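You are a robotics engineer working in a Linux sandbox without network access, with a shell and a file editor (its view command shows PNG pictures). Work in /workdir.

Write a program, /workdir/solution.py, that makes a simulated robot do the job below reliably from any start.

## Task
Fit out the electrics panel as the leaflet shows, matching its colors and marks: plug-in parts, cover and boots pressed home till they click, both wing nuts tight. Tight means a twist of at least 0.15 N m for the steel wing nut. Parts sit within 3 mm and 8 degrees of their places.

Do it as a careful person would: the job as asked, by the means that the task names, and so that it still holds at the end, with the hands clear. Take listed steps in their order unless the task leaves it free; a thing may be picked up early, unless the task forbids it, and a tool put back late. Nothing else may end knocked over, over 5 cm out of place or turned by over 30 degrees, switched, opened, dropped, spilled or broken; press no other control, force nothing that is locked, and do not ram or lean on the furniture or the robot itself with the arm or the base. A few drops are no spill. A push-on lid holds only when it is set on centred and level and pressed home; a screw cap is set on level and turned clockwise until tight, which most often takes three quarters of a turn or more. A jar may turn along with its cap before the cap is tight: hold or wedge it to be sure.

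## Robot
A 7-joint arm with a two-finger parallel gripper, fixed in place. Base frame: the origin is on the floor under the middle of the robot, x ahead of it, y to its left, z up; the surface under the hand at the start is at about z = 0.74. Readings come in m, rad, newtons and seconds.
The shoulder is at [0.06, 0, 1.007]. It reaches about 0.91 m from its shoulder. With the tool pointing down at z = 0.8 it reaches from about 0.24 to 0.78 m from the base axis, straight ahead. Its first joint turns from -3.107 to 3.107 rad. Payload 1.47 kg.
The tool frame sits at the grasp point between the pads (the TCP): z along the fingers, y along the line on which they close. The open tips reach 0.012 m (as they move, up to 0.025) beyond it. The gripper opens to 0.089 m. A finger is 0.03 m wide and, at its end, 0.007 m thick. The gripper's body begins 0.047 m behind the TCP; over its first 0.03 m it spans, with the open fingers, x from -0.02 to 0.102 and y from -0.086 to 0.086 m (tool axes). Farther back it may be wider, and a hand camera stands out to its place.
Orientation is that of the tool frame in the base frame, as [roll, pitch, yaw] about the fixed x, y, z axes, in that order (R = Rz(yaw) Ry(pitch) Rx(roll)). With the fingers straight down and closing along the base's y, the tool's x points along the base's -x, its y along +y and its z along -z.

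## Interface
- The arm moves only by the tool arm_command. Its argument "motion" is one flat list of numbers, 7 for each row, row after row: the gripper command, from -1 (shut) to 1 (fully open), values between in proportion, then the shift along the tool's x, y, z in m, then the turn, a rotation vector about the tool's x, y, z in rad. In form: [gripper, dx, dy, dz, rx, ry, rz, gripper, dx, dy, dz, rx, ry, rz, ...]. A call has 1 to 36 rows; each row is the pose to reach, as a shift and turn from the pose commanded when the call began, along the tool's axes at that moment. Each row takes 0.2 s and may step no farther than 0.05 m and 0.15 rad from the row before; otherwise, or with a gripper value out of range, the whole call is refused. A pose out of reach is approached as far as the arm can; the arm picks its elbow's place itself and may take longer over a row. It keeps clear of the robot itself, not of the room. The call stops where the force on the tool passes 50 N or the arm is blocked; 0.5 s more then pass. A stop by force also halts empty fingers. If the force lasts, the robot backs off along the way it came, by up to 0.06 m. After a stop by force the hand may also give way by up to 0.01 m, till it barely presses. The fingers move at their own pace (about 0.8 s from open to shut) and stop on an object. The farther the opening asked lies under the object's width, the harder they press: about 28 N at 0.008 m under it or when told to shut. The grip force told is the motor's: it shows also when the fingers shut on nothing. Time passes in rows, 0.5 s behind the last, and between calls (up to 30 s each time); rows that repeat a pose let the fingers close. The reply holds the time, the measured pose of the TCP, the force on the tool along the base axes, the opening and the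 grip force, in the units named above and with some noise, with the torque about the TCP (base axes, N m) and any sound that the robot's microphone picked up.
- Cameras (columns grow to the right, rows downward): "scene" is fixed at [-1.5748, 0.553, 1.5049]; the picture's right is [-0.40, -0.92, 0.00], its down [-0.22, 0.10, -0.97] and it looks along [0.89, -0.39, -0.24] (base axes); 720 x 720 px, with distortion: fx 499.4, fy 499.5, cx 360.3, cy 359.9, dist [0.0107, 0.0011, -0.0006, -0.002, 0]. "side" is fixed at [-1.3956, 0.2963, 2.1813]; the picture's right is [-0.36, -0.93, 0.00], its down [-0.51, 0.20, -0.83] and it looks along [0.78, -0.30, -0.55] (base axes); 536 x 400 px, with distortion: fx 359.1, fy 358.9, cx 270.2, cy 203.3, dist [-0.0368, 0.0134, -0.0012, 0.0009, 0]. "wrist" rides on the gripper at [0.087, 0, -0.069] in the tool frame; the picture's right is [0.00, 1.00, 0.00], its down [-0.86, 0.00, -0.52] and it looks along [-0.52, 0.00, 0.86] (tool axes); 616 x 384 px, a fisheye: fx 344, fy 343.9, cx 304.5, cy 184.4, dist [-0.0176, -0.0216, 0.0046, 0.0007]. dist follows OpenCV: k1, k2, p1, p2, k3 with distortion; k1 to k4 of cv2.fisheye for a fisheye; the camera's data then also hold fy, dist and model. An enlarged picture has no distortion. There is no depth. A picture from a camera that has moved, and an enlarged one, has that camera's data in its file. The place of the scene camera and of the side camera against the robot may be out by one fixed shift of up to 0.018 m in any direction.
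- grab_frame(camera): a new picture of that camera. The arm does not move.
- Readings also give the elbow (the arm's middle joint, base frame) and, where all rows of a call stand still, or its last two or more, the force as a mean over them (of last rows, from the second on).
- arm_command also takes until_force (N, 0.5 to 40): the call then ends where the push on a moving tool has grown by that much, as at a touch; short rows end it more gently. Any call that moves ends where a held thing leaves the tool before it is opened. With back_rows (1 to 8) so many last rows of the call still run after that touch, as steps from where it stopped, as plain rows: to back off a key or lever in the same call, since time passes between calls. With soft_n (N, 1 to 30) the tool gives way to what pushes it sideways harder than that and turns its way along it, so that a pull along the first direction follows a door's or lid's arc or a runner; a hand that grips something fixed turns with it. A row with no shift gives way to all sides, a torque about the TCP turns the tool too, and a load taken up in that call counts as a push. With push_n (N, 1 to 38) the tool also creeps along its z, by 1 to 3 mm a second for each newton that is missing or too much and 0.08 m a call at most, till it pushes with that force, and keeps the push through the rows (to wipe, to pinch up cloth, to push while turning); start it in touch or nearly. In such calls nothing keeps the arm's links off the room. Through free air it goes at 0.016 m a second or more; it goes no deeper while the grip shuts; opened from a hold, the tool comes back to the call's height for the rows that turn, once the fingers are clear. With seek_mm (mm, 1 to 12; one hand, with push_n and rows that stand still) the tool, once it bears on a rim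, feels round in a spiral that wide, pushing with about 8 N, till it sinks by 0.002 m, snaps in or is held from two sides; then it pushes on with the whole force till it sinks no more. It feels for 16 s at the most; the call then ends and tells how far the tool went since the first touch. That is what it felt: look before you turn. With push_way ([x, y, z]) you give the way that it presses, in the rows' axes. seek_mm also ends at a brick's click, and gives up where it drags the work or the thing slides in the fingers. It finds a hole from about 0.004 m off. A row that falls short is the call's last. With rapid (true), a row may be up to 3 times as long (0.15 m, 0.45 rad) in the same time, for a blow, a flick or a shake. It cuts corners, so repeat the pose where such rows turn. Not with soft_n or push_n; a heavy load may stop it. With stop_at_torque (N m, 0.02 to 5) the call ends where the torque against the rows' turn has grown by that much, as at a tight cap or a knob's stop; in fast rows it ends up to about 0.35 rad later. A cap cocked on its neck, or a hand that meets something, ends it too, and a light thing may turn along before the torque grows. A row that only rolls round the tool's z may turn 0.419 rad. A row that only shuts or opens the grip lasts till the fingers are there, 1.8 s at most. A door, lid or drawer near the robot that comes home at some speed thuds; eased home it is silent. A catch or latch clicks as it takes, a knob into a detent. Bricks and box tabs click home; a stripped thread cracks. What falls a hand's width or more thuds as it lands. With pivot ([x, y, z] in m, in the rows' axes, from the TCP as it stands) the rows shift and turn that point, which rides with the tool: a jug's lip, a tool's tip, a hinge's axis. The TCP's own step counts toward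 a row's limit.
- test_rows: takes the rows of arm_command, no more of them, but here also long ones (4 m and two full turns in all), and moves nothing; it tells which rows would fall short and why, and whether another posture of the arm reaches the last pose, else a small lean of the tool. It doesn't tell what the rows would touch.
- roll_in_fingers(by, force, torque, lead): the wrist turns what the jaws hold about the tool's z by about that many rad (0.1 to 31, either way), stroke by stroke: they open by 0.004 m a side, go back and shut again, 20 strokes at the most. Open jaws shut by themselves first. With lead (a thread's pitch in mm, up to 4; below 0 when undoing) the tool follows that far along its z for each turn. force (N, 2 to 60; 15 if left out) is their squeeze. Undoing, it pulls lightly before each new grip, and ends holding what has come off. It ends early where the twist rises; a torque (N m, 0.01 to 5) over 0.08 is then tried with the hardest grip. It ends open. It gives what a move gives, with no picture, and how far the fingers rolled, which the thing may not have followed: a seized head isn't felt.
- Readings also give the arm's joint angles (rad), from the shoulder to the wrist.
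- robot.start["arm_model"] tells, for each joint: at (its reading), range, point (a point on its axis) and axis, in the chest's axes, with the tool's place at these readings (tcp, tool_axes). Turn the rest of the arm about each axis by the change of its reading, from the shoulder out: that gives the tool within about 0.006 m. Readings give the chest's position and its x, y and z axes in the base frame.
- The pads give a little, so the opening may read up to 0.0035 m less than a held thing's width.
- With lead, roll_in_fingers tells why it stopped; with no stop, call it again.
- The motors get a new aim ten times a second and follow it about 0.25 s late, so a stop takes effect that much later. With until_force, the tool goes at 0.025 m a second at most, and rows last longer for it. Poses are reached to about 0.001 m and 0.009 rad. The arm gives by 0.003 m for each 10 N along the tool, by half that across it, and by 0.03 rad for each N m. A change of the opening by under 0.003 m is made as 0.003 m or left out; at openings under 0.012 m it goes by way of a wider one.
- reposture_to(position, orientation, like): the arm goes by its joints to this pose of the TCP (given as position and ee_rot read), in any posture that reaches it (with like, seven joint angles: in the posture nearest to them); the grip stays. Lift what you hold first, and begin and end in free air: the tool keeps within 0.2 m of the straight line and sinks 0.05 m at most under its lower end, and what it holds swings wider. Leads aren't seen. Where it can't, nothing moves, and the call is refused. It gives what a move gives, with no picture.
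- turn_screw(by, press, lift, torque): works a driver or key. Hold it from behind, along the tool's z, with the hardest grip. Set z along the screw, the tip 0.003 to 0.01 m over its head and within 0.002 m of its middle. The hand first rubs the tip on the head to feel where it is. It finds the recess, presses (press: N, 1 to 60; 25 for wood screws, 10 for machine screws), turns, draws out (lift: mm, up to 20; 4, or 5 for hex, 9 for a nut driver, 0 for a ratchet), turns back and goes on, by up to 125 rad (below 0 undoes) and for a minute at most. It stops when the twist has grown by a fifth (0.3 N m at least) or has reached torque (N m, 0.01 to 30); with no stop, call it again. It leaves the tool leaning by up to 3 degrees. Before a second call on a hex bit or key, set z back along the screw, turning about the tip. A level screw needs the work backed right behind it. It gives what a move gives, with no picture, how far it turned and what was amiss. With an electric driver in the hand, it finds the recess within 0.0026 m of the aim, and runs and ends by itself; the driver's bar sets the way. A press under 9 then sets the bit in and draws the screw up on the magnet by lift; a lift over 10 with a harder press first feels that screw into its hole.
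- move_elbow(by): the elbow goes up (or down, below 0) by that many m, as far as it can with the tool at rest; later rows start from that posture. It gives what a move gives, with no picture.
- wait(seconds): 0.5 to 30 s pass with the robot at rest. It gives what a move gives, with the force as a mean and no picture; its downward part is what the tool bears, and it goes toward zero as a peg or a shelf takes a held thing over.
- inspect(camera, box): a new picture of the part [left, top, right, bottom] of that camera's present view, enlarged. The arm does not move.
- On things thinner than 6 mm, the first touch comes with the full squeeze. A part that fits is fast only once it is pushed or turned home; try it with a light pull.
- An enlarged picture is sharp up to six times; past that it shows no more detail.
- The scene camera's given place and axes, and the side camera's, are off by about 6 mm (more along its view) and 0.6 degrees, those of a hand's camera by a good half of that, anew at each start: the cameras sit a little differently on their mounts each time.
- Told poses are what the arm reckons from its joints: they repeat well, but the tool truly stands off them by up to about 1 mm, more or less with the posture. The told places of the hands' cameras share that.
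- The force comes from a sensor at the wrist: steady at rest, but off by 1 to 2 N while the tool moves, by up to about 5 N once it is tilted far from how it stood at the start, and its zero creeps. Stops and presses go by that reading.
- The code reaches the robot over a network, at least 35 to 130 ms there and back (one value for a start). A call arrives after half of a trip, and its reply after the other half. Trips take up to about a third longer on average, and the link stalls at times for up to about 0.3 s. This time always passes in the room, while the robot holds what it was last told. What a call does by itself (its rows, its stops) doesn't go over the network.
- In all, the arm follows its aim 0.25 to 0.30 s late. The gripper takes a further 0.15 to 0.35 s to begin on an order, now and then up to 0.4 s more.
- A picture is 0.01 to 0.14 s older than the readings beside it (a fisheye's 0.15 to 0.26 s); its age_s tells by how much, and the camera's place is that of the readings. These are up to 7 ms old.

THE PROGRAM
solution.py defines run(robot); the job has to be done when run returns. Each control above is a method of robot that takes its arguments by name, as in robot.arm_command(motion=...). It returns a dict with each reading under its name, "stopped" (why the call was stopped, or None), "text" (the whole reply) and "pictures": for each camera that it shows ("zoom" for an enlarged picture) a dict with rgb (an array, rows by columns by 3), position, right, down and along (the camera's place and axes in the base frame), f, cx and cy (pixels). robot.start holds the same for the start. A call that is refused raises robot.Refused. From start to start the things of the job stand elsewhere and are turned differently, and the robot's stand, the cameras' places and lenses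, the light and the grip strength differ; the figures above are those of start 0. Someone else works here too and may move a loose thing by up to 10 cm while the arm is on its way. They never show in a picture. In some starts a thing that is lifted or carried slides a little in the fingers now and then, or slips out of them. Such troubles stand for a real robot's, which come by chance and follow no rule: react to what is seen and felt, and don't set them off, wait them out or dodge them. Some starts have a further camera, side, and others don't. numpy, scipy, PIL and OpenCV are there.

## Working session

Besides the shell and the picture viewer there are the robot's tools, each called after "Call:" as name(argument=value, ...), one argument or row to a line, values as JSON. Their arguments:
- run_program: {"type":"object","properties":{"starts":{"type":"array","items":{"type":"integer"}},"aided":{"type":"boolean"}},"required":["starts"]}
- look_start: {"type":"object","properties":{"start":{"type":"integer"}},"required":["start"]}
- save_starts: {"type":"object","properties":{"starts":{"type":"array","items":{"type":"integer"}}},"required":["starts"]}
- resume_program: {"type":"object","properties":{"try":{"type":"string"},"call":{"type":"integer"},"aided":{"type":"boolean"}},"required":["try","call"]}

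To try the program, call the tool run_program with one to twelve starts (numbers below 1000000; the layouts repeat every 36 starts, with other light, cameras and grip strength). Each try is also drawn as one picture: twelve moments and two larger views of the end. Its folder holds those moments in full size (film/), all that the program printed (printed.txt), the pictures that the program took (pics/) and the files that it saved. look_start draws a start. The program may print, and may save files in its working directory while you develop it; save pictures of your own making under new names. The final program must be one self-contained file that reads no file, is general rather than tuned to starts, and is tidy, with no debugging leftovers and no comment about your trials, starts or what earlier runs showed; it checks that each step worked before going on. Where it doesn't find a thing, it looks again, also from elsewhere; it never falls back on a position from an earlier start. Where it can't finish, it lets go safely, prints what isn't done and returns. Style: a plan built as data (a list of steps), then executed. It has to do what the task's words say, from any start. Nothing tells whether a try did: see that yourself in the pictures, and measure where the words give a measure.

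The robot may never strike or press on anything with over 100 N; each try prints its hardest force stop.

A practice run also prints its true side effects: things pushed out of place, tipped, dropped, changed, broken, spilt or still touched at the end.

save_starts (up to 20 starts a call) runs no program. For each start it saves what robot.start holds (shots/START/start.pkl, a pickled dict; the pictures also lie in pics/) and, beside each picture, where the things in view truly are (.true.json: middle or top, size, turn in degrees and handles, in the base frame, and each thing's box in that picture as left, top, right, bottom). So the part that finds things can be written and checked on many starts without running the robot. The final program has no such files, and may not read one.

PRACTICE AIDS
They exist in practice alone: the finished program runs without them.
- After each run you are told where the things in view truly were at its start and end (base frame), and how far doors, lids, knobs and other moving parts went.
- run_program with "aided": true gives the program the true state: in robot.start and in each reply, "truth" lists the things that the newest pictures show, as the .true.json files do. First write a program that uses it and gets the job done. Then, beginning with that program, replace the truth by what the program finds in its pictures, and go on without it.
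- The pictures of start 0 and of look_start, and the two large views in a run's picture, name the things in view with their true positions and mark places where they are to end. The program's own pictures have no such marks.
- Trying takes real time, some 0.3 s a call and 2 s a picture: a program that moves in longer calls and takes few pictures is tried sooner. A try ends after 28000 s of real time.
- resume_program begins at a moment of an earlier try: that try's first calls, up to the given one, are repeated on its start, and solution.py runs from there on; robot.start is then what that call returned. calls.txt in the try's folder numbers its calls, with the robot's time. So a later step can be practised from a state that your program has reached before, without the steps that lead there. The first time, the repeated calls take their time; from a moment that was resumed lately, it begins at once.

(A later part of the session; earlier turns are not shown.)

```bash
cd /workdir && cat src/0*.py src/10_geom.py src/20_models.py
```

```text
import functools
import itertools

import cv2
import numpy as np
from scipy import ndimage
from scipy.spatial.transform import Rotation

X, Y, Z = np.eye(3)
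DEG = np.pi / 180


# ---------------------------------------------------------------- geometry

def unit(v):
    v = np.asarray(v, float)
    return v / np.maximum(np.linalg.norm(v, axis=-1, keepdims=True), 1e-12)


def shift(*offset):
    T = np.eye(4)
    T[:3, 3] = np.ravel(offset)
    return T


def spin(rotvec):
    T = np.eye(4)
    T[:3, :3] = cv2.Rodrigues(np.asarray(rotvec, float))[0]
    return T


def frame(x, z, origin=(0, 0, 0)):
    T = shift(origin)
    T[:3, :3] = np.column_stack([x, np.cross(z, x), z])
    return T


def inverse(T):
    out = np.eye(4)
    out[:3, :3] = T[:3, :3].T
    out[:3, 3] = -T[:3, :3].T @ T[:3, 3]
    return out


def carry(T, points):
    return np.asarray(points, float) @ T[:3, :3].T + T[:3, 3]


def rotvec(R):
    return Rotation.from_matrix(R[:3, :3]).as_rotvec()


def apart(A, B):
    """Distance and angle between two poses."""
    return np.linalg.norm(A[:3, 3] - B[:3, 3]), np.linalg.norm(rotvec(A[:3, :3].T @ B[:3, :3]))


def heading(v):
    return np.arctan2(v[1], v[0])


def level(angle):
    return np.array([np.cos(angle), np.sin(angle), 0.0])


def rectangle(x, y, length, width):
    return np.array([(-1, -1), (1, -1), (1, 1), (-1, 1)]) * (length / 2, width / 2) + (x, y)


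def clearance(first, second, moves=np.zeros((1, 3)), horizon=4.0):
    """The least gap between two sets of boxes (centres, axes, half sizes) for each move of the first set."""
    (ca, Ra, ha), (cb, Rb, hb) = first, second
    ea, eb = ((np.abs(R) * h[:, None]).sum(2) for R, h in ((Ra, ha), (Rb, hb)))
    middle, span = (moves.max(0) + moves.min(0)) / 2, np.ptp(moves, axis=0) / 2
    i, j = np.nonzero((np.abs(cb - ca[:, None] - middle) - ea[:, None] - eb - span < horizon).all(2))
    if not len(i):
        return np.full(len(moves), horizon)
    A, B = Ra[i].transpose(0, 2, 1), Rb[j].transpose(0, 2, 1)
    crossed = unit(np.cross(A[:, :, None], B[:, None]).reshape(-1, 9, 3) + 1e-9)
    axes = np.concatenate([A, B, crossed], 1)
    reach = (np.abs(axes @ Ra[i]) * ha[i, None]).sum(2) + (np.abs(axes @ Rb[j]) * hb[j, None]).sum(2)
    offset = (axes * (cb[j] - ca[i])[:, None]).sum(2)
    return np.minimum((np.abs(offset[..., None] - axes @ moves.T) - reach[..., None]).max(1).min(0), horizon)


def moved(boxes, T, margin=0.0):
    centres, axes, halves = boxes
    return carry(T, centres), T[:3, :3] @ axes, halves + margin


def joined(sets):
    return tuple(np.concatenate(column) for column in zip(*sets))


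class Shape:
    """A rigid thing made of convex prisms: its edges, painted faces and bounding boxes."""

    def __init__(self, step):
        self.step = step
        self.edges, self.spots, self.solids, self.cases, self.corners = [], [], [], [], []

    def _line(self, at, a, b, side, face, radius=0.0, kind=0, inset=0.8):
        length = np.linalg.norm(b - a)
        if length < 1.2:
            return
        inset = min(inset + radius * (kind == 0), length / 2)
        count = max(1, round((length - 2 * inset) / self.step))
        along = (b - a) / length
        for s in inset + (np.arange(count) + 0.5) / count * (length - 2 * inset):
            axes = [at[:3, :3] @ v for v in (along, side, face)]
            self.edges.append([*carry(at, a + along * s), *np.ravel(axes), radius, kind])

    def _paint(self, at, corners, normal, paint):
        if paint is None:
            return
        middle = corners.mean(0)
        area = np.linalg.norm(np.cross(corners, np.roll(corners, -1, 0)).sum(0)) / 2
        points = [middle] + [middle + 0.62 * (c - middle) for c in corners[::1 + len(corners) // 7]]
        for point in points:
            self.spots.append((carry(at, point), at[:3, :3] @ normal, area ** 0.7 / len(points), paint))

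    def prism(self, outline, low, high, paint=None, bevel=0.0, at=np.eye(4), radius=0.0, seen=True):
        outline = np.column_stack([outline, np.zeros(len(outline))])
        following = np.roll(outline, -1, 0)
        sides = unit(np.cross(following - outline, Z))
        for a, b, side, before in zip(outline, following, sides, np.roll(sides, 1, 0)):
            if not seen:
                break
            for z, face in ((high - bevel, Z), (low + bevel, -Z)):
                lift = z * Z - bevel * side
                self._line(at, a + lift, b + lift, side, face, bevel, inset=0.0 if radius else 0.8)
            if not radius:
                corner = a - bevel * (side + before) / (1 + side @ before)
                self._line(at, corner + low * Z, corner + high * Z, side, before, bevel)
            wall = np.array([a + low * Z, b + low * Z, b + high * Z, a + high * Z])
            self._paint(at, wall, side, paint)
        if radius and seen:
            for kind in (1, -1):
                middle = outline.mean(0)
                self._line(at, middle + (low + bevel) * Z, middle + (high - bevel) * Z, Z, Z, radius, kind)
        self._paint(at, outline + high * Z, Z, paint)
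        self._paint(at, outline + low * Z, -Z, paint)
        normals = np.vstack([sides, Z, -Z]) @ at[:3, :3].T
        offsets = np.r_[(sides * outline).sum(1), high, -low] + normals @ at[:3, 3]
        self.solids.append(np.column_stack([normals, offsets - 0.45 * bevel - 0.05]))
        points = np.vstack([outline + low * Z, outline + high * Z])
        self.corners.append(carry(at, points))
        least, most = points.min(0), points.max(0)
        self.cases.append((carry(at, (least + most) / 2), at[:3, :3], (most - least) / 2))
        return self

    def box(self, x, y, length, width, low, high, paint=None, **options):
        return self.prism(rectangle(x, y, length, width), low, high, paint, **options)

    def cylinder(self, x, y, radius, low, high, paint=None, **options):
        count = 24 if radius > 6 else 12
        angles = np.arange(count) * 2 * np.pi / count
        outline = np.column_stack([np.cos(angles), np.sin(angles)]) * radius * (1 + 3 / count ** 2) + (x, y)
        return self.prism(outline, low, high, paint, radius=radius, **options)

    def mark(self, outline, z, paint=None, at=np.eye(4)):
        outline = np.column_stack([outline, np.full(len(outline), z)])
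        for a, b in zip(outline, np.roll(outline, -1, 0)):
            self._line(at, a, b, Z, Z, inset=0.3)
        low, high = np.sort(carry(at, [outline.min(0) - 0.5, outline.max(0) + 0.5]), axis=0)
        self.spots = [spot for spot in self.spots if (spot[0] < low).any() or (spot[0] > high).any()]
        self._paint(at, outline + 0.1 * Z, Z, paint)
        return self

    def patch(self, outline, z, paint, at=np.eye(4)):
        self._paint(at, np.column_stack([outline, np.full(len(outline), z)]), Z, paint)
        return self

    def done(self):
        self.planes = np.vstack(self.solids)
        self.first_plane = np.cumsum([0] + [len(s) for s in self.solids[:-1]])
        self.edges = np.array(self.edges).reshape(-1, 14)
        self.hull = np.vstack(self.corners)
        self.middle = (self.hull.min(0) + self.hull.max(0)) / 2
        self.radius = np.linalg.norm(self.hull - self.middle, axis=1).max()
        self.cases = tuple(np.array(column) for column in zip(*self.cases))
        self.spots = tuple(np.array(column) for column in zip(*self.spots))
        return self

    def contains(self, T, points):
        outside = carry(inverse(T), points) @ self.planes[:, :3].T - self.planes[:, 3]
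        return (np.maximum.reduceat(outside, self.first_plane, axis=1) < 0).any(1)

    def hides(self, T, points, eye):
        """Which points this shape, at pose T, hides from the eye."""
        back = inverse(T)
        normals, offsets = self.planes[:, :3], self.planes[:, 3]
        start = carry(back, points) @ normals.T - offsets
        end = normals @ carry(back, eye) - offsets
        with np.errstate(divide='ignore', invalid='ignore'):
            crossing = start / (start - end)
        enter = np.where(start > 0, np.where(end < 0, crossing, 2.0), 0.0)
        leave = np.where((start <= 0) & (end > 0), crossing, 1.0)
        enter = np.maximum.reduceat(enter, self.first_plane, axis=1)
        return (enter < np.minimum.reduceat(leave, self.first_plane, axis=1)).any(1)

    def unhidden(self, T, points, eye, others):
        free = ~self.hides(T, points, eye)
        middle = carry(T, self.middle)
        for shape, pose in others:
            centre = carry(pose, shape.middle)
            if np.linalg.norm(np.cross(centre - eye, unit(middle - eye))) < shape.radius + self.radius:
                free &= ~shape.hides(pose, points, eye)
        return free

    def faces(self, T, eye, others=()):
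        """Painted points that the eye sees, with their weights and paints."""
        point, normal, weight, paint = self.spots
        facing = (normal * unit(carry(inverse(T), eye) - point)).sum(1)
        keep = np.flatnonzero(facing > 0.2)
        keep = keep[self.unhidden(T, carry(T, point + 0.2 * normal)[keep], eye, others)]
        return carry(T, point[keep]), (weight * facing)[keep], paint[keep]

    def outline(self, T, eye, others=()):
        """Points and directions of the edges that the eye sees, and which of them are silhouette."""
        edges = self.edges
        point, along, side, face = (edges[:, i:i + 3] for i in (0, 3, 6, 9))
        radius, kind = edges[:, 12:13], edges[:, 13]
        sight = unit(carry(inverse(T), eye) - point)
        front, top = (side * sight).sum(1) > 0.06, (face * sight).sum(1) > 0.06
        outward = unit(np.cross(along, sight))
        outward *= np.where(kind != 0, kind, np.sign((outward * (side + face)).sum(1)))[:, None]
        crease = front & top & (kind == 0)
        outward[crease] = unit(side + face)[crease]
        keep = front | top | (kind != 0)
        point = (point + radius * outward)[keep]
        probe = carry(T, point + 0.15 * outward[keep] + 0.3 * sight[keep])
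        free = self.unhidden(T, probe, eye, others)
        return carry(T, point[free]), along[keep][free] @ T[:3, :3].T, ~crease[keep][free]


# ---------------------------------------------------------------- the kit (mm)

DECK, ROD_TOP = 25.1, 111.0
ALONG_X, ALONG_Y = frame(X, -Y), frame(Y, X)
RELAY_BLADES = ((8, 0, ALONG_Y), (0, 8.4, ALONG_X), (0, -8.4, ALONG_X), (-8.4, 0, ALONG_X))
FLASHER_BLADES = ((-8, 0, ALONG_Y), (2, 8.4, ALONG_X), (2, -8.4, ALONG_X))
FUSE_BLADES = ((4.6, 0, ALONG_X), (-4.6, 0, ALONG_X))
WING = np.array([(5.5, 1.5), (10.1, 2.9), (15.9, 8.3), (16.8, 13.1), (14.4, 16.8), (10.4, 16.2), (5.7, 9)])


def panel_shape():
    s = Shape(2.0).box(-0.5, 3, 200, 308, 0, 6, bevel=0.8)
    for x, y in ((0, 95), (0, 143), (80, 25), (-85, 25), (70, -132), (-45, -143)):
        s.patch(rectangle(x, y, 30, 24), 6, 'slate')
    s.box(58, -59, 54, 84, 6, DECK).mark(rectangle(58, -59, 7.5, 41.5), DECK)
    for k, (blades, paint) in enumerate([(RELAY_BLADES, 'blue')] * 3 + [(FLASHER_BLADES, 'white')]):
        s.box(-6, 11 - 45 * k, 34, 34, 6, DECK).mark(rectangle(-21.4, 11 - 45 * k, 2.5, 22), DECK + 0.3)
        s.patch(rectangle(-6, 11 - 45 * k, 34, 40), DECK, paint)
        for x, y, way in blades:
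            s.mark(rectangle(x - 6, y + 11 - 45 * k, *((7.5, 2.3) if way is ALONG_X else (2.3, 7.5))), DECK)
    s.box(-62, -59.5, 27.7, 117, 17, DECK).box(-62, -59.5, 36, 125, 6, 17, bevel=0.5)
    for k in range(6):
        s.mark(rectangle(-90.5, -12 - 19 * k, 16, 16), 6.1).mark(rectangle(-62, -12 - 19 * k, 15.5, 2.1), DECK)
    for side in (1, -1):
        s.box(side * 58.5, 95, 3, 66, 6, 21.5).cylinder(side * 70, 95, 3, 6, ROD_TOP, bevel=1.0)
        s.mark(rectangle(side * 44, 50, 16, 16), 6.1)
        for y in (-140.7, 147):
            s.cylinder(-0.5 + side * 89, y, 5, 6, 8.5, bevel=1.2)
        for y in (63.5, 126.5):
            s.box(side * 43.5, y, 27, 3, 6, 21.5)
    return s.done()


def with_blades(s, blades, length, width):
    w, tip = width / 2, -length
    outline = np.array([(-w, 0), (-w, tip + 1.8), (1.4 - w, tip), (w - 1.4, tip), (w, tip + 1.8), (w, 0)])
    for x, y, way in blades:
        s.prism(outline, -0.42, 0.42, 'metal', at=shift(x, y, 0) @ way)
    return s.done()


def relay_shape():
    s = Shape(1.5).box(0, 0, 27.9, 27.9, 0, 25, 'black', bevel=1.0).mark(rectangle(-10, 0, 4, 22.2), 25.2, 'white')
    return with_blades(s, RELAY_BLADES, 11, 6.4)


def flasher_shape():
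    s = Shape(1.5).cylinder(0, 0, 15, 0, 30, 'orange', bevel=1.2).mark(rectangle(-8.7, 0, 4, 16), 30.2, 'black')
    return with_blades(s, FLASHER_BLADES, 11, 6.4)


def fuse_shape(colour):
    s = Shape(1.0).box(0, 0, 18.95, 5.06, 3, 12.3, colour, bevel=0.4).box(0, 0, 14.4, 4.2, 0, 3, colour)
    return with_blades(s, FUSE_BLADES, 6.6, 5.3)


def nut_shape():
    s = Shape(1.0).cylinder(0, 0, 6.5, 0, 9, 'metal', bevel=0.3)
    for angle in (0, np.pi):
        s.prism(WING, -1.45, 1.45, 'metal', at=spin(angle * Z) @ ALONG_X)
    return s.done()


def ignition_shape():
    return Shape(2.5).box(0, 0, 50, 78, 0, 20, 'blue', bevel=1.5).box(0, 0, 6, 40, -8, 0, seen=False).done()


def battery_shape():
    s = Shape(2.5).box(0, 0, 111.6, 57.6, 0, 85, 'black', bevel=2.0)
    for side, paint in ((1, 'red'), (-1, None)):
        s.cylinder(side * 38, -18.8, 3.9, 85, 93, bevel=0.6).mark(rectangle(side * 19, -19, 15.2, 15.2), 85.1, paint)
    return s.done()


def bar_shape():
    s = Shape(2.0).box(0, 0, 163.6, 17.8, 0, 6, 'metal')
    ring = 4.1 * np.array([level(a)[:2] for a in np.arange(12) * np.pi / 6])
    for side in (1, -1):
        s.mark(ring + (side * 70, 0), 6).mark(ring + (side * 70, 0), 0, at=spin(np.pi * X))
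    return s.done()


def rack_shape():
    s = Shape(2.5).box(0, 0, 34, 184, 0, 14, 'white')
    for k in range(6):
        s.mark(rectangle(0, 30 * (k - 2.5), 15.5, 2.2), 14)
    return s.done()


def cradle_shape():
    s = Shape(2.5).box(0, 0, 40, 76, 0, 3, 'wood', bevel=0.3)
    for side in (1, -1):
        s.box(0, side * 31, 40, 10, 3, 13, 'wood', bevel=0.3)
    return s.done()


def rest_shape():
    s = Shape(3.0).box(0, 0, 100, 170, 0, 3, 'wood')
    return s.box(25, 0, 40, 90, 3, 14.5, seen=False).box(-41, 0, 10, 120, 3, 14.5, seen=False).done()


def leaflet_shape():
    s = Shape(8.0).box(148, 0, 296, 430, -2, 2, at=shift(-96, 0, 0) @ spin(-63.3 * DEG * Y), seen=False)
    return s.box(135, 0, 270, 430, -2, 2, at=shift(96, 0, 0) @ spin(-102.5 * DEG * Y), seen=False).done()


def fingertip(gap):
    """How far the fingers reach beyond the tool centre point."""
    return np.sqrt(55 ** 2 - (gap / 2 - 10) ** 2) - 30.7


@functools.lru_cache(maxsize=64)
def hand_shape(gap):
    s, tip = Shape(1.0), fingertip(gap)
    pad = np.array([(-13, 0), (13, 0), (15, 2), (15, 35.5), (13, 37.5), (-13, 37.5), (-15, 35.5), (-15, 2)])
    for side in (1, -1):
        s.prism(pad + (0, tip - 37.5), -1, 1, at=shift(0, side * (gap / 2 + 1), 0) @ ALONG_X)
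        s.box(0, side * (gap / 2 + 4.6), 30, 5.2, tip - 38, tip)
        s.box(0, side * (gap / 2 + 10.6), 16.8, 6.8, tip - 45, tip - 11.5)
        s.box(0, side * (gap / 2 + 10), 31, 16, -50, tip - 38, seen=False)
        s.box(0, side * (gap / 2 + 31), 14, 32, -75, tip - 47, seen=False)
    for x, length, width, low, high in ((0, 42, 104, -80, -47), (0, 74, 100, -150, -80), (-40, 22, 36, -128, -80),
                                        (0, 86, 112, -180, -150), (0, 92, 92, -300, -180)):
        s.box(x, 0, length, width, low, high, seen=False)
    return s.done()


def camera_shape():
    at = shift(87, 0, -69) @ spin(-31.1 * DEG * Y)
    return Shape(9.0).box(0, 0, 24, 24, -12, 12, at=at).box(-38, 0, 60, 10, -12, 2, at=at @ spin(-6 * DEG * Y)).done()


@functools.lru_cache(maxsize=64)
def hand_boxes(gap):
    """Boxes round the hand and its camera, with room to spare behind the fingers."""
    centres, axes, halves = joined([hand_shape(gap).cases, CAMERA.cases])
    return centres, axes, halves + 2.5 * (centres[:, 2:] < -45)


PANEL, CAMERA = panel_shape(), camera_shape()cat: 'src/0*.py': No such file or directory
```

```bash
cd /workdir && cat src/25_kinds.py src/30_vision.py src/35_search.py
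```

```text
class Grip:
    """One way for the jaws to stand to a part, with the shifts at which the pads still cover it well."""

    def __init__(self, shape, face, size, width, share, turn):
        self.shape, self.size, self.width, self.share, self.turn = shape, size, width, share, turn
        self.tips = face @ spin(turn * Y)
        self.base = self.tips @ shift(0, 0, -fingertip(width))

    def shifts(self):
        """Shifts of the tool along its own axes, and how poor the hold is at each."""
        grid = np.array([(x, 0, z) for x in np.arange(-18, 19, 1.5) for z in np.arange(-6, 22)])
        steps = np.linspace(-1, 1, 9)
        patch = carry(spin(-self.turn * Y), [(u * self.size[0], 0, v * self.size[1]) for u in steps for v in steps])
        x, z = grid[:, :1], grid[:, 2:]
        covered = ((np.abs(patch[:, 0] - x) < 14.5) & (np.abs(patch[:, 2] - z + 18.7) < 18.3)).mean(1)
        hull = carry(inverse(self.tips), self.shape.hull)
        wide = hull[np.abs(hull[:, 1]) > self.width / 2 + 0.6]
        good = (covered >= self.share * covered.max()) & ~((np.abs(wide[:, 0] - x) < 16) & (wide[:, 2] < z + 1)).any(1)
        return grid[good], (2 * (1 - covered / covered.max()) + 0.01 * np.abs(grid).sum(1))[good]


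def across(angles, width, length, low, high, lean=180, share=0.5, cost=0.0):
    """Holds on a part's sides: the pads are to cover this length, between these heights."""
    return [(frame(level(angle * DEG), -Z, (0, 0, (low + high) / 2)), (length / 2, (high - low) / 2), width,
             lean, share, cost) for angle in angles]


def endwise(angles, low, high, length, depth):
    """Holds from a part's top to its foot, good only for fetching it."""
    return [(frame(np.cross(side * Z, level(angle * DEG)), level(angle * DEG), (0, 0, (low + high) / 2)),
             (length / 2, depth / 2), high - low, 70, 0.7, 3.0) for angle in angles for side in (1, -1)]


def on_sides(count, among=None):
    return [spin(90 * DEG * X) @ spin(2 * np.pi * k / count * Z) for k in range(among or count)]


class Kind:
    """A sort of thing: its shape and chief paint, how it may lie and where the jaws may take it."""

    def __init__(self, shape, paint, rests, holds=(), turns=1, edge=3.5):
        self.shape, self.paint, self.holds, self.turns, self.edge = shape, paint, holds, turns, edge
        self.rests = [shift(-carry(R, shape.middle) * (1, 1, 0) - carry(R, shape.hull)[:, 2].min() * Z) @ R
                      for R in rests]

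    def grips(self):
        """All grips, with their costs and the tool's axes in the part's frame."""
        found = [(Grip(self.shape, face, size, width, share, turn * DEG), cost)
                 for face, size, width, lean, share, cost in self.holds
                 for turn in range(-170, 181, 10) if abs(turn) <= lean]
        grips, costs = zip(*found)
        return grips, np.array(costs), np.array([grip.base[:3, :3] for grip in grips])

    def twins(self, T):
        return [T @ spin(2 * np.pi * k / self.turns * Z) for k in range(self.turns)]


UPRIGHT, FLIPPED = [np.eye(4)], [spin(np.pi * X)]
OVER_X, OVER_Y, ALL_ROUND = (90, 270), (0, 180), range(0, 360, 15)


def fuse_kind(colour):
    holds = across(OVER_X, 18.95, 4.6, 3.3, 12) + across(OVER_Y, 5.06, 18, 3.3, 12) + endwise(OVER_X, -6.6, 12.3, 12, 2)
    return Kind(fuse_shape(colour), colour, on_sides(4, 2) + FLIPPED, holds, turns=2)


def boot_kind(colour):
    return Kind(Shape(1.0).cylinder(0, 0, 8, 0, 15, colour, bevel=2.0).done(), colour, UPRIGHT + on_sides(1),
                across(ALL_ROUND, 16, 6, 3, 13), turns=24)


KINDS = {
    'panel': Kind(PANEL, 'slate', UPRIGHT),
    'leaflet': Kind(leaflet_shape(), 'white', UPRIGHT),
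    'battery': Kind(battery_shape(), 'black', UPRIGHT, across(OVER_Y, 57.6, 30, 56, 82, lean=30, share=0.8)),
    'pad': Kind(Shape(2.5).box(0, 0, 111, 57, 0, 6, 'rust', bevel=1.0).done(), 'rust', UPRIGHT,
                across(OVER_Y, 57, 30, 0.5, 5.5, lean=20), turns=2),
    'bar': Kind(bar_shape(), 'metal', UPRIGHT, across(OVER_Y, 17.8, 30, 0.5, 5.5, lean=20), turns=2),
    'ignition unit': Kind(ignition_shape(), 'blue', [spin(19 * DEG * Y)] + UPRIGHT + FLIPPED,
                          across(OVER_X, 50, 30, 2, 18, lean=60) + across(OVER_Y, 78, 30, 2, 18), turns=2),
    'cover': Kind(Shape(2.5).box(0, 0, 34, 123, 0, 23.4, 'clear', bevel=0.5).done(), 'clear', UPRIGHT,
                  across(OVER_X, 34, 30, 6, 22, lean=40), turns=2, edge=1.2),
    'flasher': Kind(flasher_shape(), 'orange', on_sides(12) + UPRIGHT + FLIPPED,
                    across(ALL_ROUND, 30, 8, 2, 28) + endwise(range(0, 360, 30), -11, 30, 20, 20)),
    'relay': Kind(relay_shape(), 'black', on_sides(4) + UPRIGHT + FLIPPED,
                  across(OVER_X + OVER_Y, 27.9, 26, 1, 24) + endwise(OVER_X + OVER_Y, -11, 25, 20, 20)),
    'wing nut': Kind(nut_shape(), 'metal', on_sides(1) + UPRIGHT,
                     across(OVER_X, 33.6, 5, 10, 16, share=0.95) + across(OVER_Y, 2.9, 28, 10, 16, lean=0)
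                     + endwise(OVER_X, 0, 16.8, 26, 3), turns=2),
    'red boot': boot_kind('red'),
    'black boot': boot_kind('black'),
    'rest': Kind(rest_shape(), 'wood', UPRIGHT, turns=2),
    'rack': Kind(rack_shape(), 'white', UPRIGHT, turns=2),
    'cradle': Kind(cradle_shape(), 'wood', UPRIGHT, turns=2),
    **{f'{colour} fuse': fuse_kind(colour) for colour in ('green', 'red', 'yellow', 'beige', 'blue', 'white')},
}


# ---------------------------------------------------------------- pictures

# Colours as shares of the table's, with the spread of their hue and of their lightness.
PAINTS = {
    'slate': ((0.42, 0.48, 0.62), 0.035, 0.4), 'black': ((0.28, 0.29, 0.34), 0.035, 0.5),
    'white': ((1.15, 1.21, 1.38), 0.016, 0.3), 'metal': ((1.0, 1.06, 1.25), 0.018, 0.6),
    'clear': ((0.78, 0.81, 0.87), 0.011, 0.3), 'blue': ((0.33, 0.58, 1.17), 0.035, 0.6),
    'red': ((1.05, 0.32, 0.34), 0.035, 0.5), 'rust': ((0.87, 0.37, 0.27), 0.035, 0.4),
    'orange': ((1.14, 0.62, 0.19), 0.035, 0.5), 'yellow': ((1.2, 1.1, 0.42), 0.022, 0.4),
    'beige': ((1.11, 0.96, 0.73), 0.012, 0.35), 'wood': ((0.82, 0.65, 0.47), 0.016, 0.5),
    'green': ((0.37, 0.92, 0.56), 0.04, 0.5), 'table': ((1.0, 1.0, 1.0), 0.008, 0.4),
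}


def tone(rgb):
    total = rgb.sum(-1, keepdims=True) + 0.06
    return np.concatenate([(rgb[..., ::2] + 0.02) / total, np.log(total)], -1)


def table_tint(rgb):
    """The colour of the table, taken as the commonest of the warm, light ones in a picture."""
    pixels = rgb[::4, ::4].reshape(-1, 3)
    warmth = pixels[:, 1] - pixels[:, 2] + 0.2 * pixels.sum(1)
    return np.median(pixels[warmth >= np.percentile(warmth, 70)], axis=0)


def camera_pose(picture):
    T = shift(np.asarray(picture['position']) * 1000)
    T[:3, :3] = Rotation.from_matrix(np.column_stack([picture[axis] for axis in ('right', 'down', 'along')])).as_matrix()
    return T


class View:
    """An undistorted picture with the pose of the camera that took it."""

    def __init__(self, picture, mount=np.eye(4), cover=(), tint=None):
        self.rgb = np.asarray(picture['rgb'], np.float32)
        self.tint = tint if tint is not None else table_tint(self.rgb)
        self.told = camera_pose(picture)
        self.focal, self.centre = picture['f'], np.array([picture['cx'], picture['cy']])
        self.cover = list(cover)
        self.layers = {}
        self.lines = np.zeros((*self.rgb.shape[:2], 2), np.float32)
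        self.remount(mount)

    def remount(self, mount):
        self.pose = self.told @ mount
        self.eye = self.pose[:3, 3]

    def project(self, points):
        local = (points - self.eye) @ self.pose[:3, :3]
        return local[..., :2] / np.maximum(local[..., 2:], 1.0) * self.focal + self.centre

    def rays(self, pixels):
        flat = (np.asarray(pixels, float) - self.centre) / self.focal
        return np.concatenate([flat, np.ones_like(flat[..., :1])], -1) @ self.pose[:3, :3].T

    def ground(self, pixels, height):
        rays = self.rays(pixels)
        return self.eye + rays * ((height - self.eye[2]) / np.minimum(rays[..., 2:], -1e-3))

    def scale(self, point):
        """Pixels to the millimetre at a point."""
        return self.focal / max((point - self.eye) @ self.pose[:3, 2], 1.0)

    def holds(self, pixels, border=2):
        size = np.array(self.rgb.shape[1::-1])
        return ((pixels > border) & (pixels < size - 1 - border)).all(-1)

    def slopes(self, blur):
        """Colour gradients; the root evens them out between dark and bright things."""
        blur = 2 ** (round(2 * np.log2(np.clip(blur, 1, 12))) / 2)
        if blur not in self.layers:
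            soft = cv2.GaussianBlur(16 * np.sqrt(self.rgb + 8), (0, 0), blur)
            self.layers[blur] = [cv2.Sobel(soft, cv2.CV_32F, *d) * (blur / 8) for d in ((1, 0), (0, 1))]
        return self.layers[blur]

    def likeness(self, paint):
        """How near each pixel comes to a paint, from 0 to 1."""
        if 'tone' not in self.layers:
            self.layers['tone'] = tone(cv2.GaussianBlur(self.rgb, (0, 0), 1.0) / self.tint)
        if paint not in self.layers:
            colour, hue, light = PAINTS[paint]
            glare = (tone(np.array(colour)) - tone(np.array(PAINTS['white'][0])))[:2]
            spread = np.diag([hue, hue, light]) ** 2
            spread[:2, :2] += np.outer(glare, glare) * 0.22 ** 2
            off = (self.layers['tone'] - tone(np.array(colour))) @ np.linalg.cholesky(np.linalg.inv(spread))
            self.layers[paint] = (1 / (1 + (off ** 2).sum(-1) / 4) ** 2).astype(np.float32)
        return self.layers[paint]

    def contrast(self, pixels, normals, blur):
        """Strength of the edges that cross the normals at these pixels."""
        dx, dy = (sample(layer, pixels) for layer in self.slopes(blur))
        nx, ny = normals[..., :1], normals[..., 1:]
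        across = np.linalg.norm(dx * nx + dy * ny, axis=-1)
        return np.maximum(across - 1.5 * np.linalg.norm(dy * nx - dx * ny, axis=-1), 0)

    def discount(self, shape, T):
        """Notes where a known thing's edges run, so that they don't speak for another."""
        points, pixels, normals, _ = self.edges(shape, T)
        for point, pixel, (x, y) in zip(points, pixels, normals):
            scale = self.scale(point)
            ends = np.rint(pixel + np.outer((1, -1), (y, -x)) * scale * shape.step / 2).astype(int).tolist()
            cv2.line(self.lines, *ends, (x * x - y * y, 2 * x * y), int(2 * scale) + 1)

    def novelty(self, pixels, normals):
        x, y = normals.T
        alike = (sample(self.lines, pixels) * np.column_stack([x * x - y * y, 2 * x * y])).sum(-1)
        return 1 - 0.75 * np.clip(alike, 0, 1) ** 4

    def edges(self, shape, T, others=()):
        points, along, outer = shape.outline(T, self.eye, [*self.cover, *others])
        pixels = self.project(points)
        tangent = unit(self.project(points + 0.1 * along) - pixels)
        keep = self.holds(pixels, 4)
        return points[keep], pixels[keep], (tangent[:, ::-1] * (1, -1))[keep], outer[keep]


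def sample(image, pixels):
    flat = np.asarray(pixels, np.float32).reshape(-1, 2)
    count = len(flat)
    flat = np.resize(flat, (count // 1024 + 1, 1024, 2))
    values = cv2.remap(image, flat, None, cv2.INTER_LINEAR, borderMode=cv2.BORDER_REPLICATE)
    return values.reshape(-1, *image.shape[2:])[:count].reshape(pixels.shape[:-1] + image.shape[2:])


def match_edges(view, shape, T, reach, others=()):
    """Pairs the model's edges with the picture's: points, lever rows (mm to mm), offsets and weights."""
    points, pixels, normals, outer = view.edges(shape, T, others)
    if not len(points):
        return np.zeros((0, 3)), np.zeros((0, 3)), np.zeros(0), np.zeros(0)
    scale = view.scale(points.mean(0))
    width = max(reach * scale, 2.0)
    steps = np.linspace(-width, width, 21)
    line = pixels[:, None] + normals[:, None] * steps[:, None]
    strength = view.contrast(line, normals[:, None], width / 6)
    peak = (strength[:, 1:-1] >= strength[:, :-2]) & (strength[:, 1:-1] > strength[:, 2:])
    merit = peak * np.sqrt(strength[:, 1:-1]) * np.exp(-1.2 * (steps[1:-1] / width) ** 2)
    rows, best = np.arange(len(points)), merit.argmax(1) + 1
    before, at, after = (strength[rows, best + k] for k in (-1, 0, 1))
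    offset = steps[best] + 0.5 * (after - before) / np.maximum(2 * at - before - after, 1e-6) * width / 10
    weight = (merit.max(1) > 0) * at ** 2 / (at ** 2 + 25) * np.where(outer, 1.0, 0.6)
    local = (points - view.eye) @ view.pose[:3, :3]
    rows = np.column_stack([normals, -(normals * local[:, :2]).sum(1) / local[:, 2]])
    rows = rows * view.focal / local[:, 2:] / scale @ view.pose[:3, :3].T
    return points, rows, np.clip(offset, -width, width) / scale, weight


def robust_step(rows, offsets, weights, reach, prior, drift):
    """Least squares that drops outliers; the prior pulls the unknowns toward -drift."""
    step = np.zeros(rows.shape[1])
    for limit in (1.2, 0.8, 0.6, 0.5):
        trust = weights * np.maximum(1 - ((offsets - rows @ step) / (limit * reach)) ** 2, 0) ** 2
        trust /= (0.3 + 0.5 * reach) ** 2
        step = np.linalg.solve(rows.T @ (rows * trust[:, None]) + prior,
                               rows.T @ (trust * offsets) - prior @ drift)
    return step


def fit(shape, T, views, slack, reaches=(3, 2, 1, 0.6, 0.4), others=(), axes=np.eye(3)):
    """Moves a pose until its edges lie on those in the views.

    The slack tells how far it may shift (mm) along and turn (degrees) about the given axes.
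    """
    prior = np.diag(1 / (np.array(slack) * [1, 1, 1, DEG, DEG, DEG]) ** 2)
    drift = np.zeros(6)
    for reach in reaches:
        middle = carry(T, shape.middle)
        points, rows, offsets, weights = joined([match_edges(v, shape, T, reach, others) for v in views])
        rows = np.hstack([rows @ axes, np.cross(points - middle, rows) @ axes])
        step = robust_step(rows, offsets, weights, reach, prior, drift)
        drift += step
        T = shift(middle + axes @ step[:3]) @ spin(axes @ step[3:]) @ shift(-middle) @ T
    return T


def fit_mount(sightings, mount, T, reaches):
    """Finds how the camera sits on its mount together with the pose of the panel."""
    prior = np.diag(1 / np.array([50, 50, 50, 0.002, 0.002, 1, 8, 8, 8, 0.02, 0.02, 0.02]) ** 2)
    for reach in reaches:
        blocks = []
        for view, shape, held in sightings:
            view.remount(mount)
            points, rows, offsets, weights = match_edges(view, shape, T if held is None else held, reach)
            axes = view.pose[:3, :3]
            panel = np.hstack([rows, np.cross(points - T[:3, 3], rows)]) * (held is None)
            camera = -np.hstack([rows @ axes, np.cross(points - view.eye, rows) @ axes])
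            blocks.append((np.hstack([panel, camera]), offsets, weights))
        drift = np.r_[0, 0, 0, np.cross(Z, T[:3, 2])[:2], 0, mount[:3, 3], rotvec(mount)]
        step = robust_step(*joined(blocks), reach, prior, drift)
        T = shift(T[:3, 3] + step[:3]) @ spin(step[3:6]) @ shift(-T[:3, 3]) @ T
        mount = mount @ shift(step[6:9]) @ spin(step[9:])
    for view, _, _ in sightings:
        view.remount(mount)
    return mount, T


def agreement(kind, T, view, blur, others=(), offsets=np.zeros((1, 2)), most=400):
    """How well a view shows a thing's edges and its paints at each pixel offset, and how much of it is in view."""
    points, pixels, normals, outer = (a[::1 + len(a) // most] for a in view.edges(kind.shape, T, others))
    spots, weights, paints = kind.shape.faces(T, view.eye, [*view.cover, *others])
    spots = view.project(spots)
    weights = weights * view.holds(spots)
    if len(points) < 5 or not weights.any():
        return np.zeros((2, len(offsets))), 0.0
    pixels = pixels + offsets[:, None]
    strength = view.contrast(pixels, normals, blur * view.scale(points.mean(0))) ** 2
    support = strength / (strength + kind.edge ** 2) * view.novelty(pixels, normals)
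    edges = np.average(support, axis=1, weights=np.where(outer, 1.0, 0.4))
    colours = sum(sample(view.likeness(paint), spots[paints == paint] + offsets[:, None]) @ weights[paints == paint]
                  for paint in set(paints))
    return np.array([edges, colours / weights.sum()]), weights.sum()


def rating(kind, T, views, others=(), play=0.8):
    """How well the views agree with a thing at this pose, from 0 to 1; each view may be off by some play."""
    total, weight = np.zeros(2), 1e-6
    for view in views:
        steps = np.linspace(-play, play, 5) * view.scale(T[:3, 3])
        shares, seen = agreement(kind, T, view, 0.3, others, np.array(list(itertools.product(steps, steps))), 200)
        total, weight = total + seen * shares[:, shares[0].argmax()], weight + seen
    return total[0] / weight * np.sqrt(total[1] / weight)


def sweep(kind, view, point, reach, others=(), rests=None):
    """Rough poses in which a thing may lie near a point, the likeliest first."""
    grain = kind.shape.radius / 11
    steps = np.arange(-(reach // grain), reach // grain + 1) * grain
    moves = np.array([(x, y, 0) for x in steps for y in steps])
    middle = point + kind.rests[0][2, 3] * Z
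    offsets = view.project(middle + moves) - view.project(middle)
    found = []
    for rest in rests or kind.rests:
        turns = kind.turns if abs(rest[2, 2]) > 0.99 else 1
        for yaw in np.arange(0, 360 / turns, 12 if turns < 12 else 360):
            T = shift(point) @ spin(yaw * DEG * Z) @ rest
            edges, colours = agreement(kind, T, view, 0.7 * grain, others, offsets, most=70)[0]
            merit = edges * np.sqrt(colours)
            found.append((merit.max(), shift(moves[merit.argmax()]) @ T))
    return [T for _, T in sorted(found, key=lambda item: -item[0])]


def settle(kind, T, views, others=(), loose=1.0):
    """Fits a rough pose of a lying thing to the views."""
    grain = kind.shape.radius / 11
    reaches = np.geomspace(2 * grain, max(0.5, 1.2 / max(view.scale(T[:3, 3]) for view in views)), 5)
    return fit(kind.shape, T, views, (10, 10, 0.3 * loose, loose, loose, 15), reaches, others)


def blobs(kind, view, height, count, others=()):
    """Places where a view has most of a kind's chief paint outside other things, with how much."""
    size = 0.7 * np.sqrt(np.ptp(carry(kind.rests[0], kind.shape.hull)[:, :2], axis=0).prod())
    size *= view.scale(view.ground(np.array(view.rgb.shape[1::-1]) / 2, height))
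    paint = view.likeness(kind.paint).copy()
    for shape, T in others:
        corners = np.clip(view.project(carry(T, shape.hull)), -9000, 9000)
        cv2.fillConvexPoly(paint, cv2.convexHull(corners.astype(np.int32)), 0)
    shrink = min(1.0, 12 / size)
    paint, bare = (cv2.resize(image, None, fx=shrink, fy=shrink, interpolation=cv2.INTER_AREA)
                   for image in (paint, view.likeness('table')))
    size *= shrink
    merit = cv2.GaussianBlur(paint, (0, 0), 0.35 * size) - 0.7 * cv2.GaussianBlur(paint, (0, 0), size)
    rows, columns = np.nonzero((merit == ndimage.maximum_filter(merit, int(1.5 * size))) & (merit > 0.04))
    best = np.argsort(-merit[rows, columns])[:count]
    rows, columns = rows[best], columns[best]
    points = view.ground((np.column_stack([columns, rows]) + 0.5) / shrink - 0.5, height)
    return list(zip(merit[rows, columns], points, cv2.GaussianBlur(bare, (0, 0), 1.3 * size)[rows, columns]))


def find_leaflet(panel, views):
    """The leaflet's pose: where its foot parts white paper from bare table, behind the panel."""
    grid = np.array(list(itertools.product(range(260, 380, 6), range(-180, 181, 8))))
    along = np.linspace(-205, 205, 11)
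    paper = [(-93, y, 6) for y in along] + [(-96 + h / 2, y, h) for y in (-205, 205) for h in range(15, 90, 15)]
    table = [(-102, y, 0) for y in along] + [(x, y, 0) for y in (-220, 220) for x in range(-96, -66, 6)]
    best = (0.0, None)
    for yaw in np.arange(-15, 16, 2) * DEG:
        total = seen = 0
        for view, (paint, spots) in itertools.product(views, (('metal', paper), ('table', table))):
            pixels = view.project(carry(panel, carry(spin(yaw * Z), spots) + np.c_[grid, 0 * grid[:, 0]][:, None]))
            inside = view.holds(pixels)
            total, seen = total + (sample(view.likeness(paint), pixels) * inside).sum(1), seen + inside.sum(1)
        merit = total / (seen + 5)
        if merit.max() > best[0]:
            best = merit.max(), panel @ shift(*grid[merit.argmax()], 0) @ spin(yaw * Z)
    return best[1]
```

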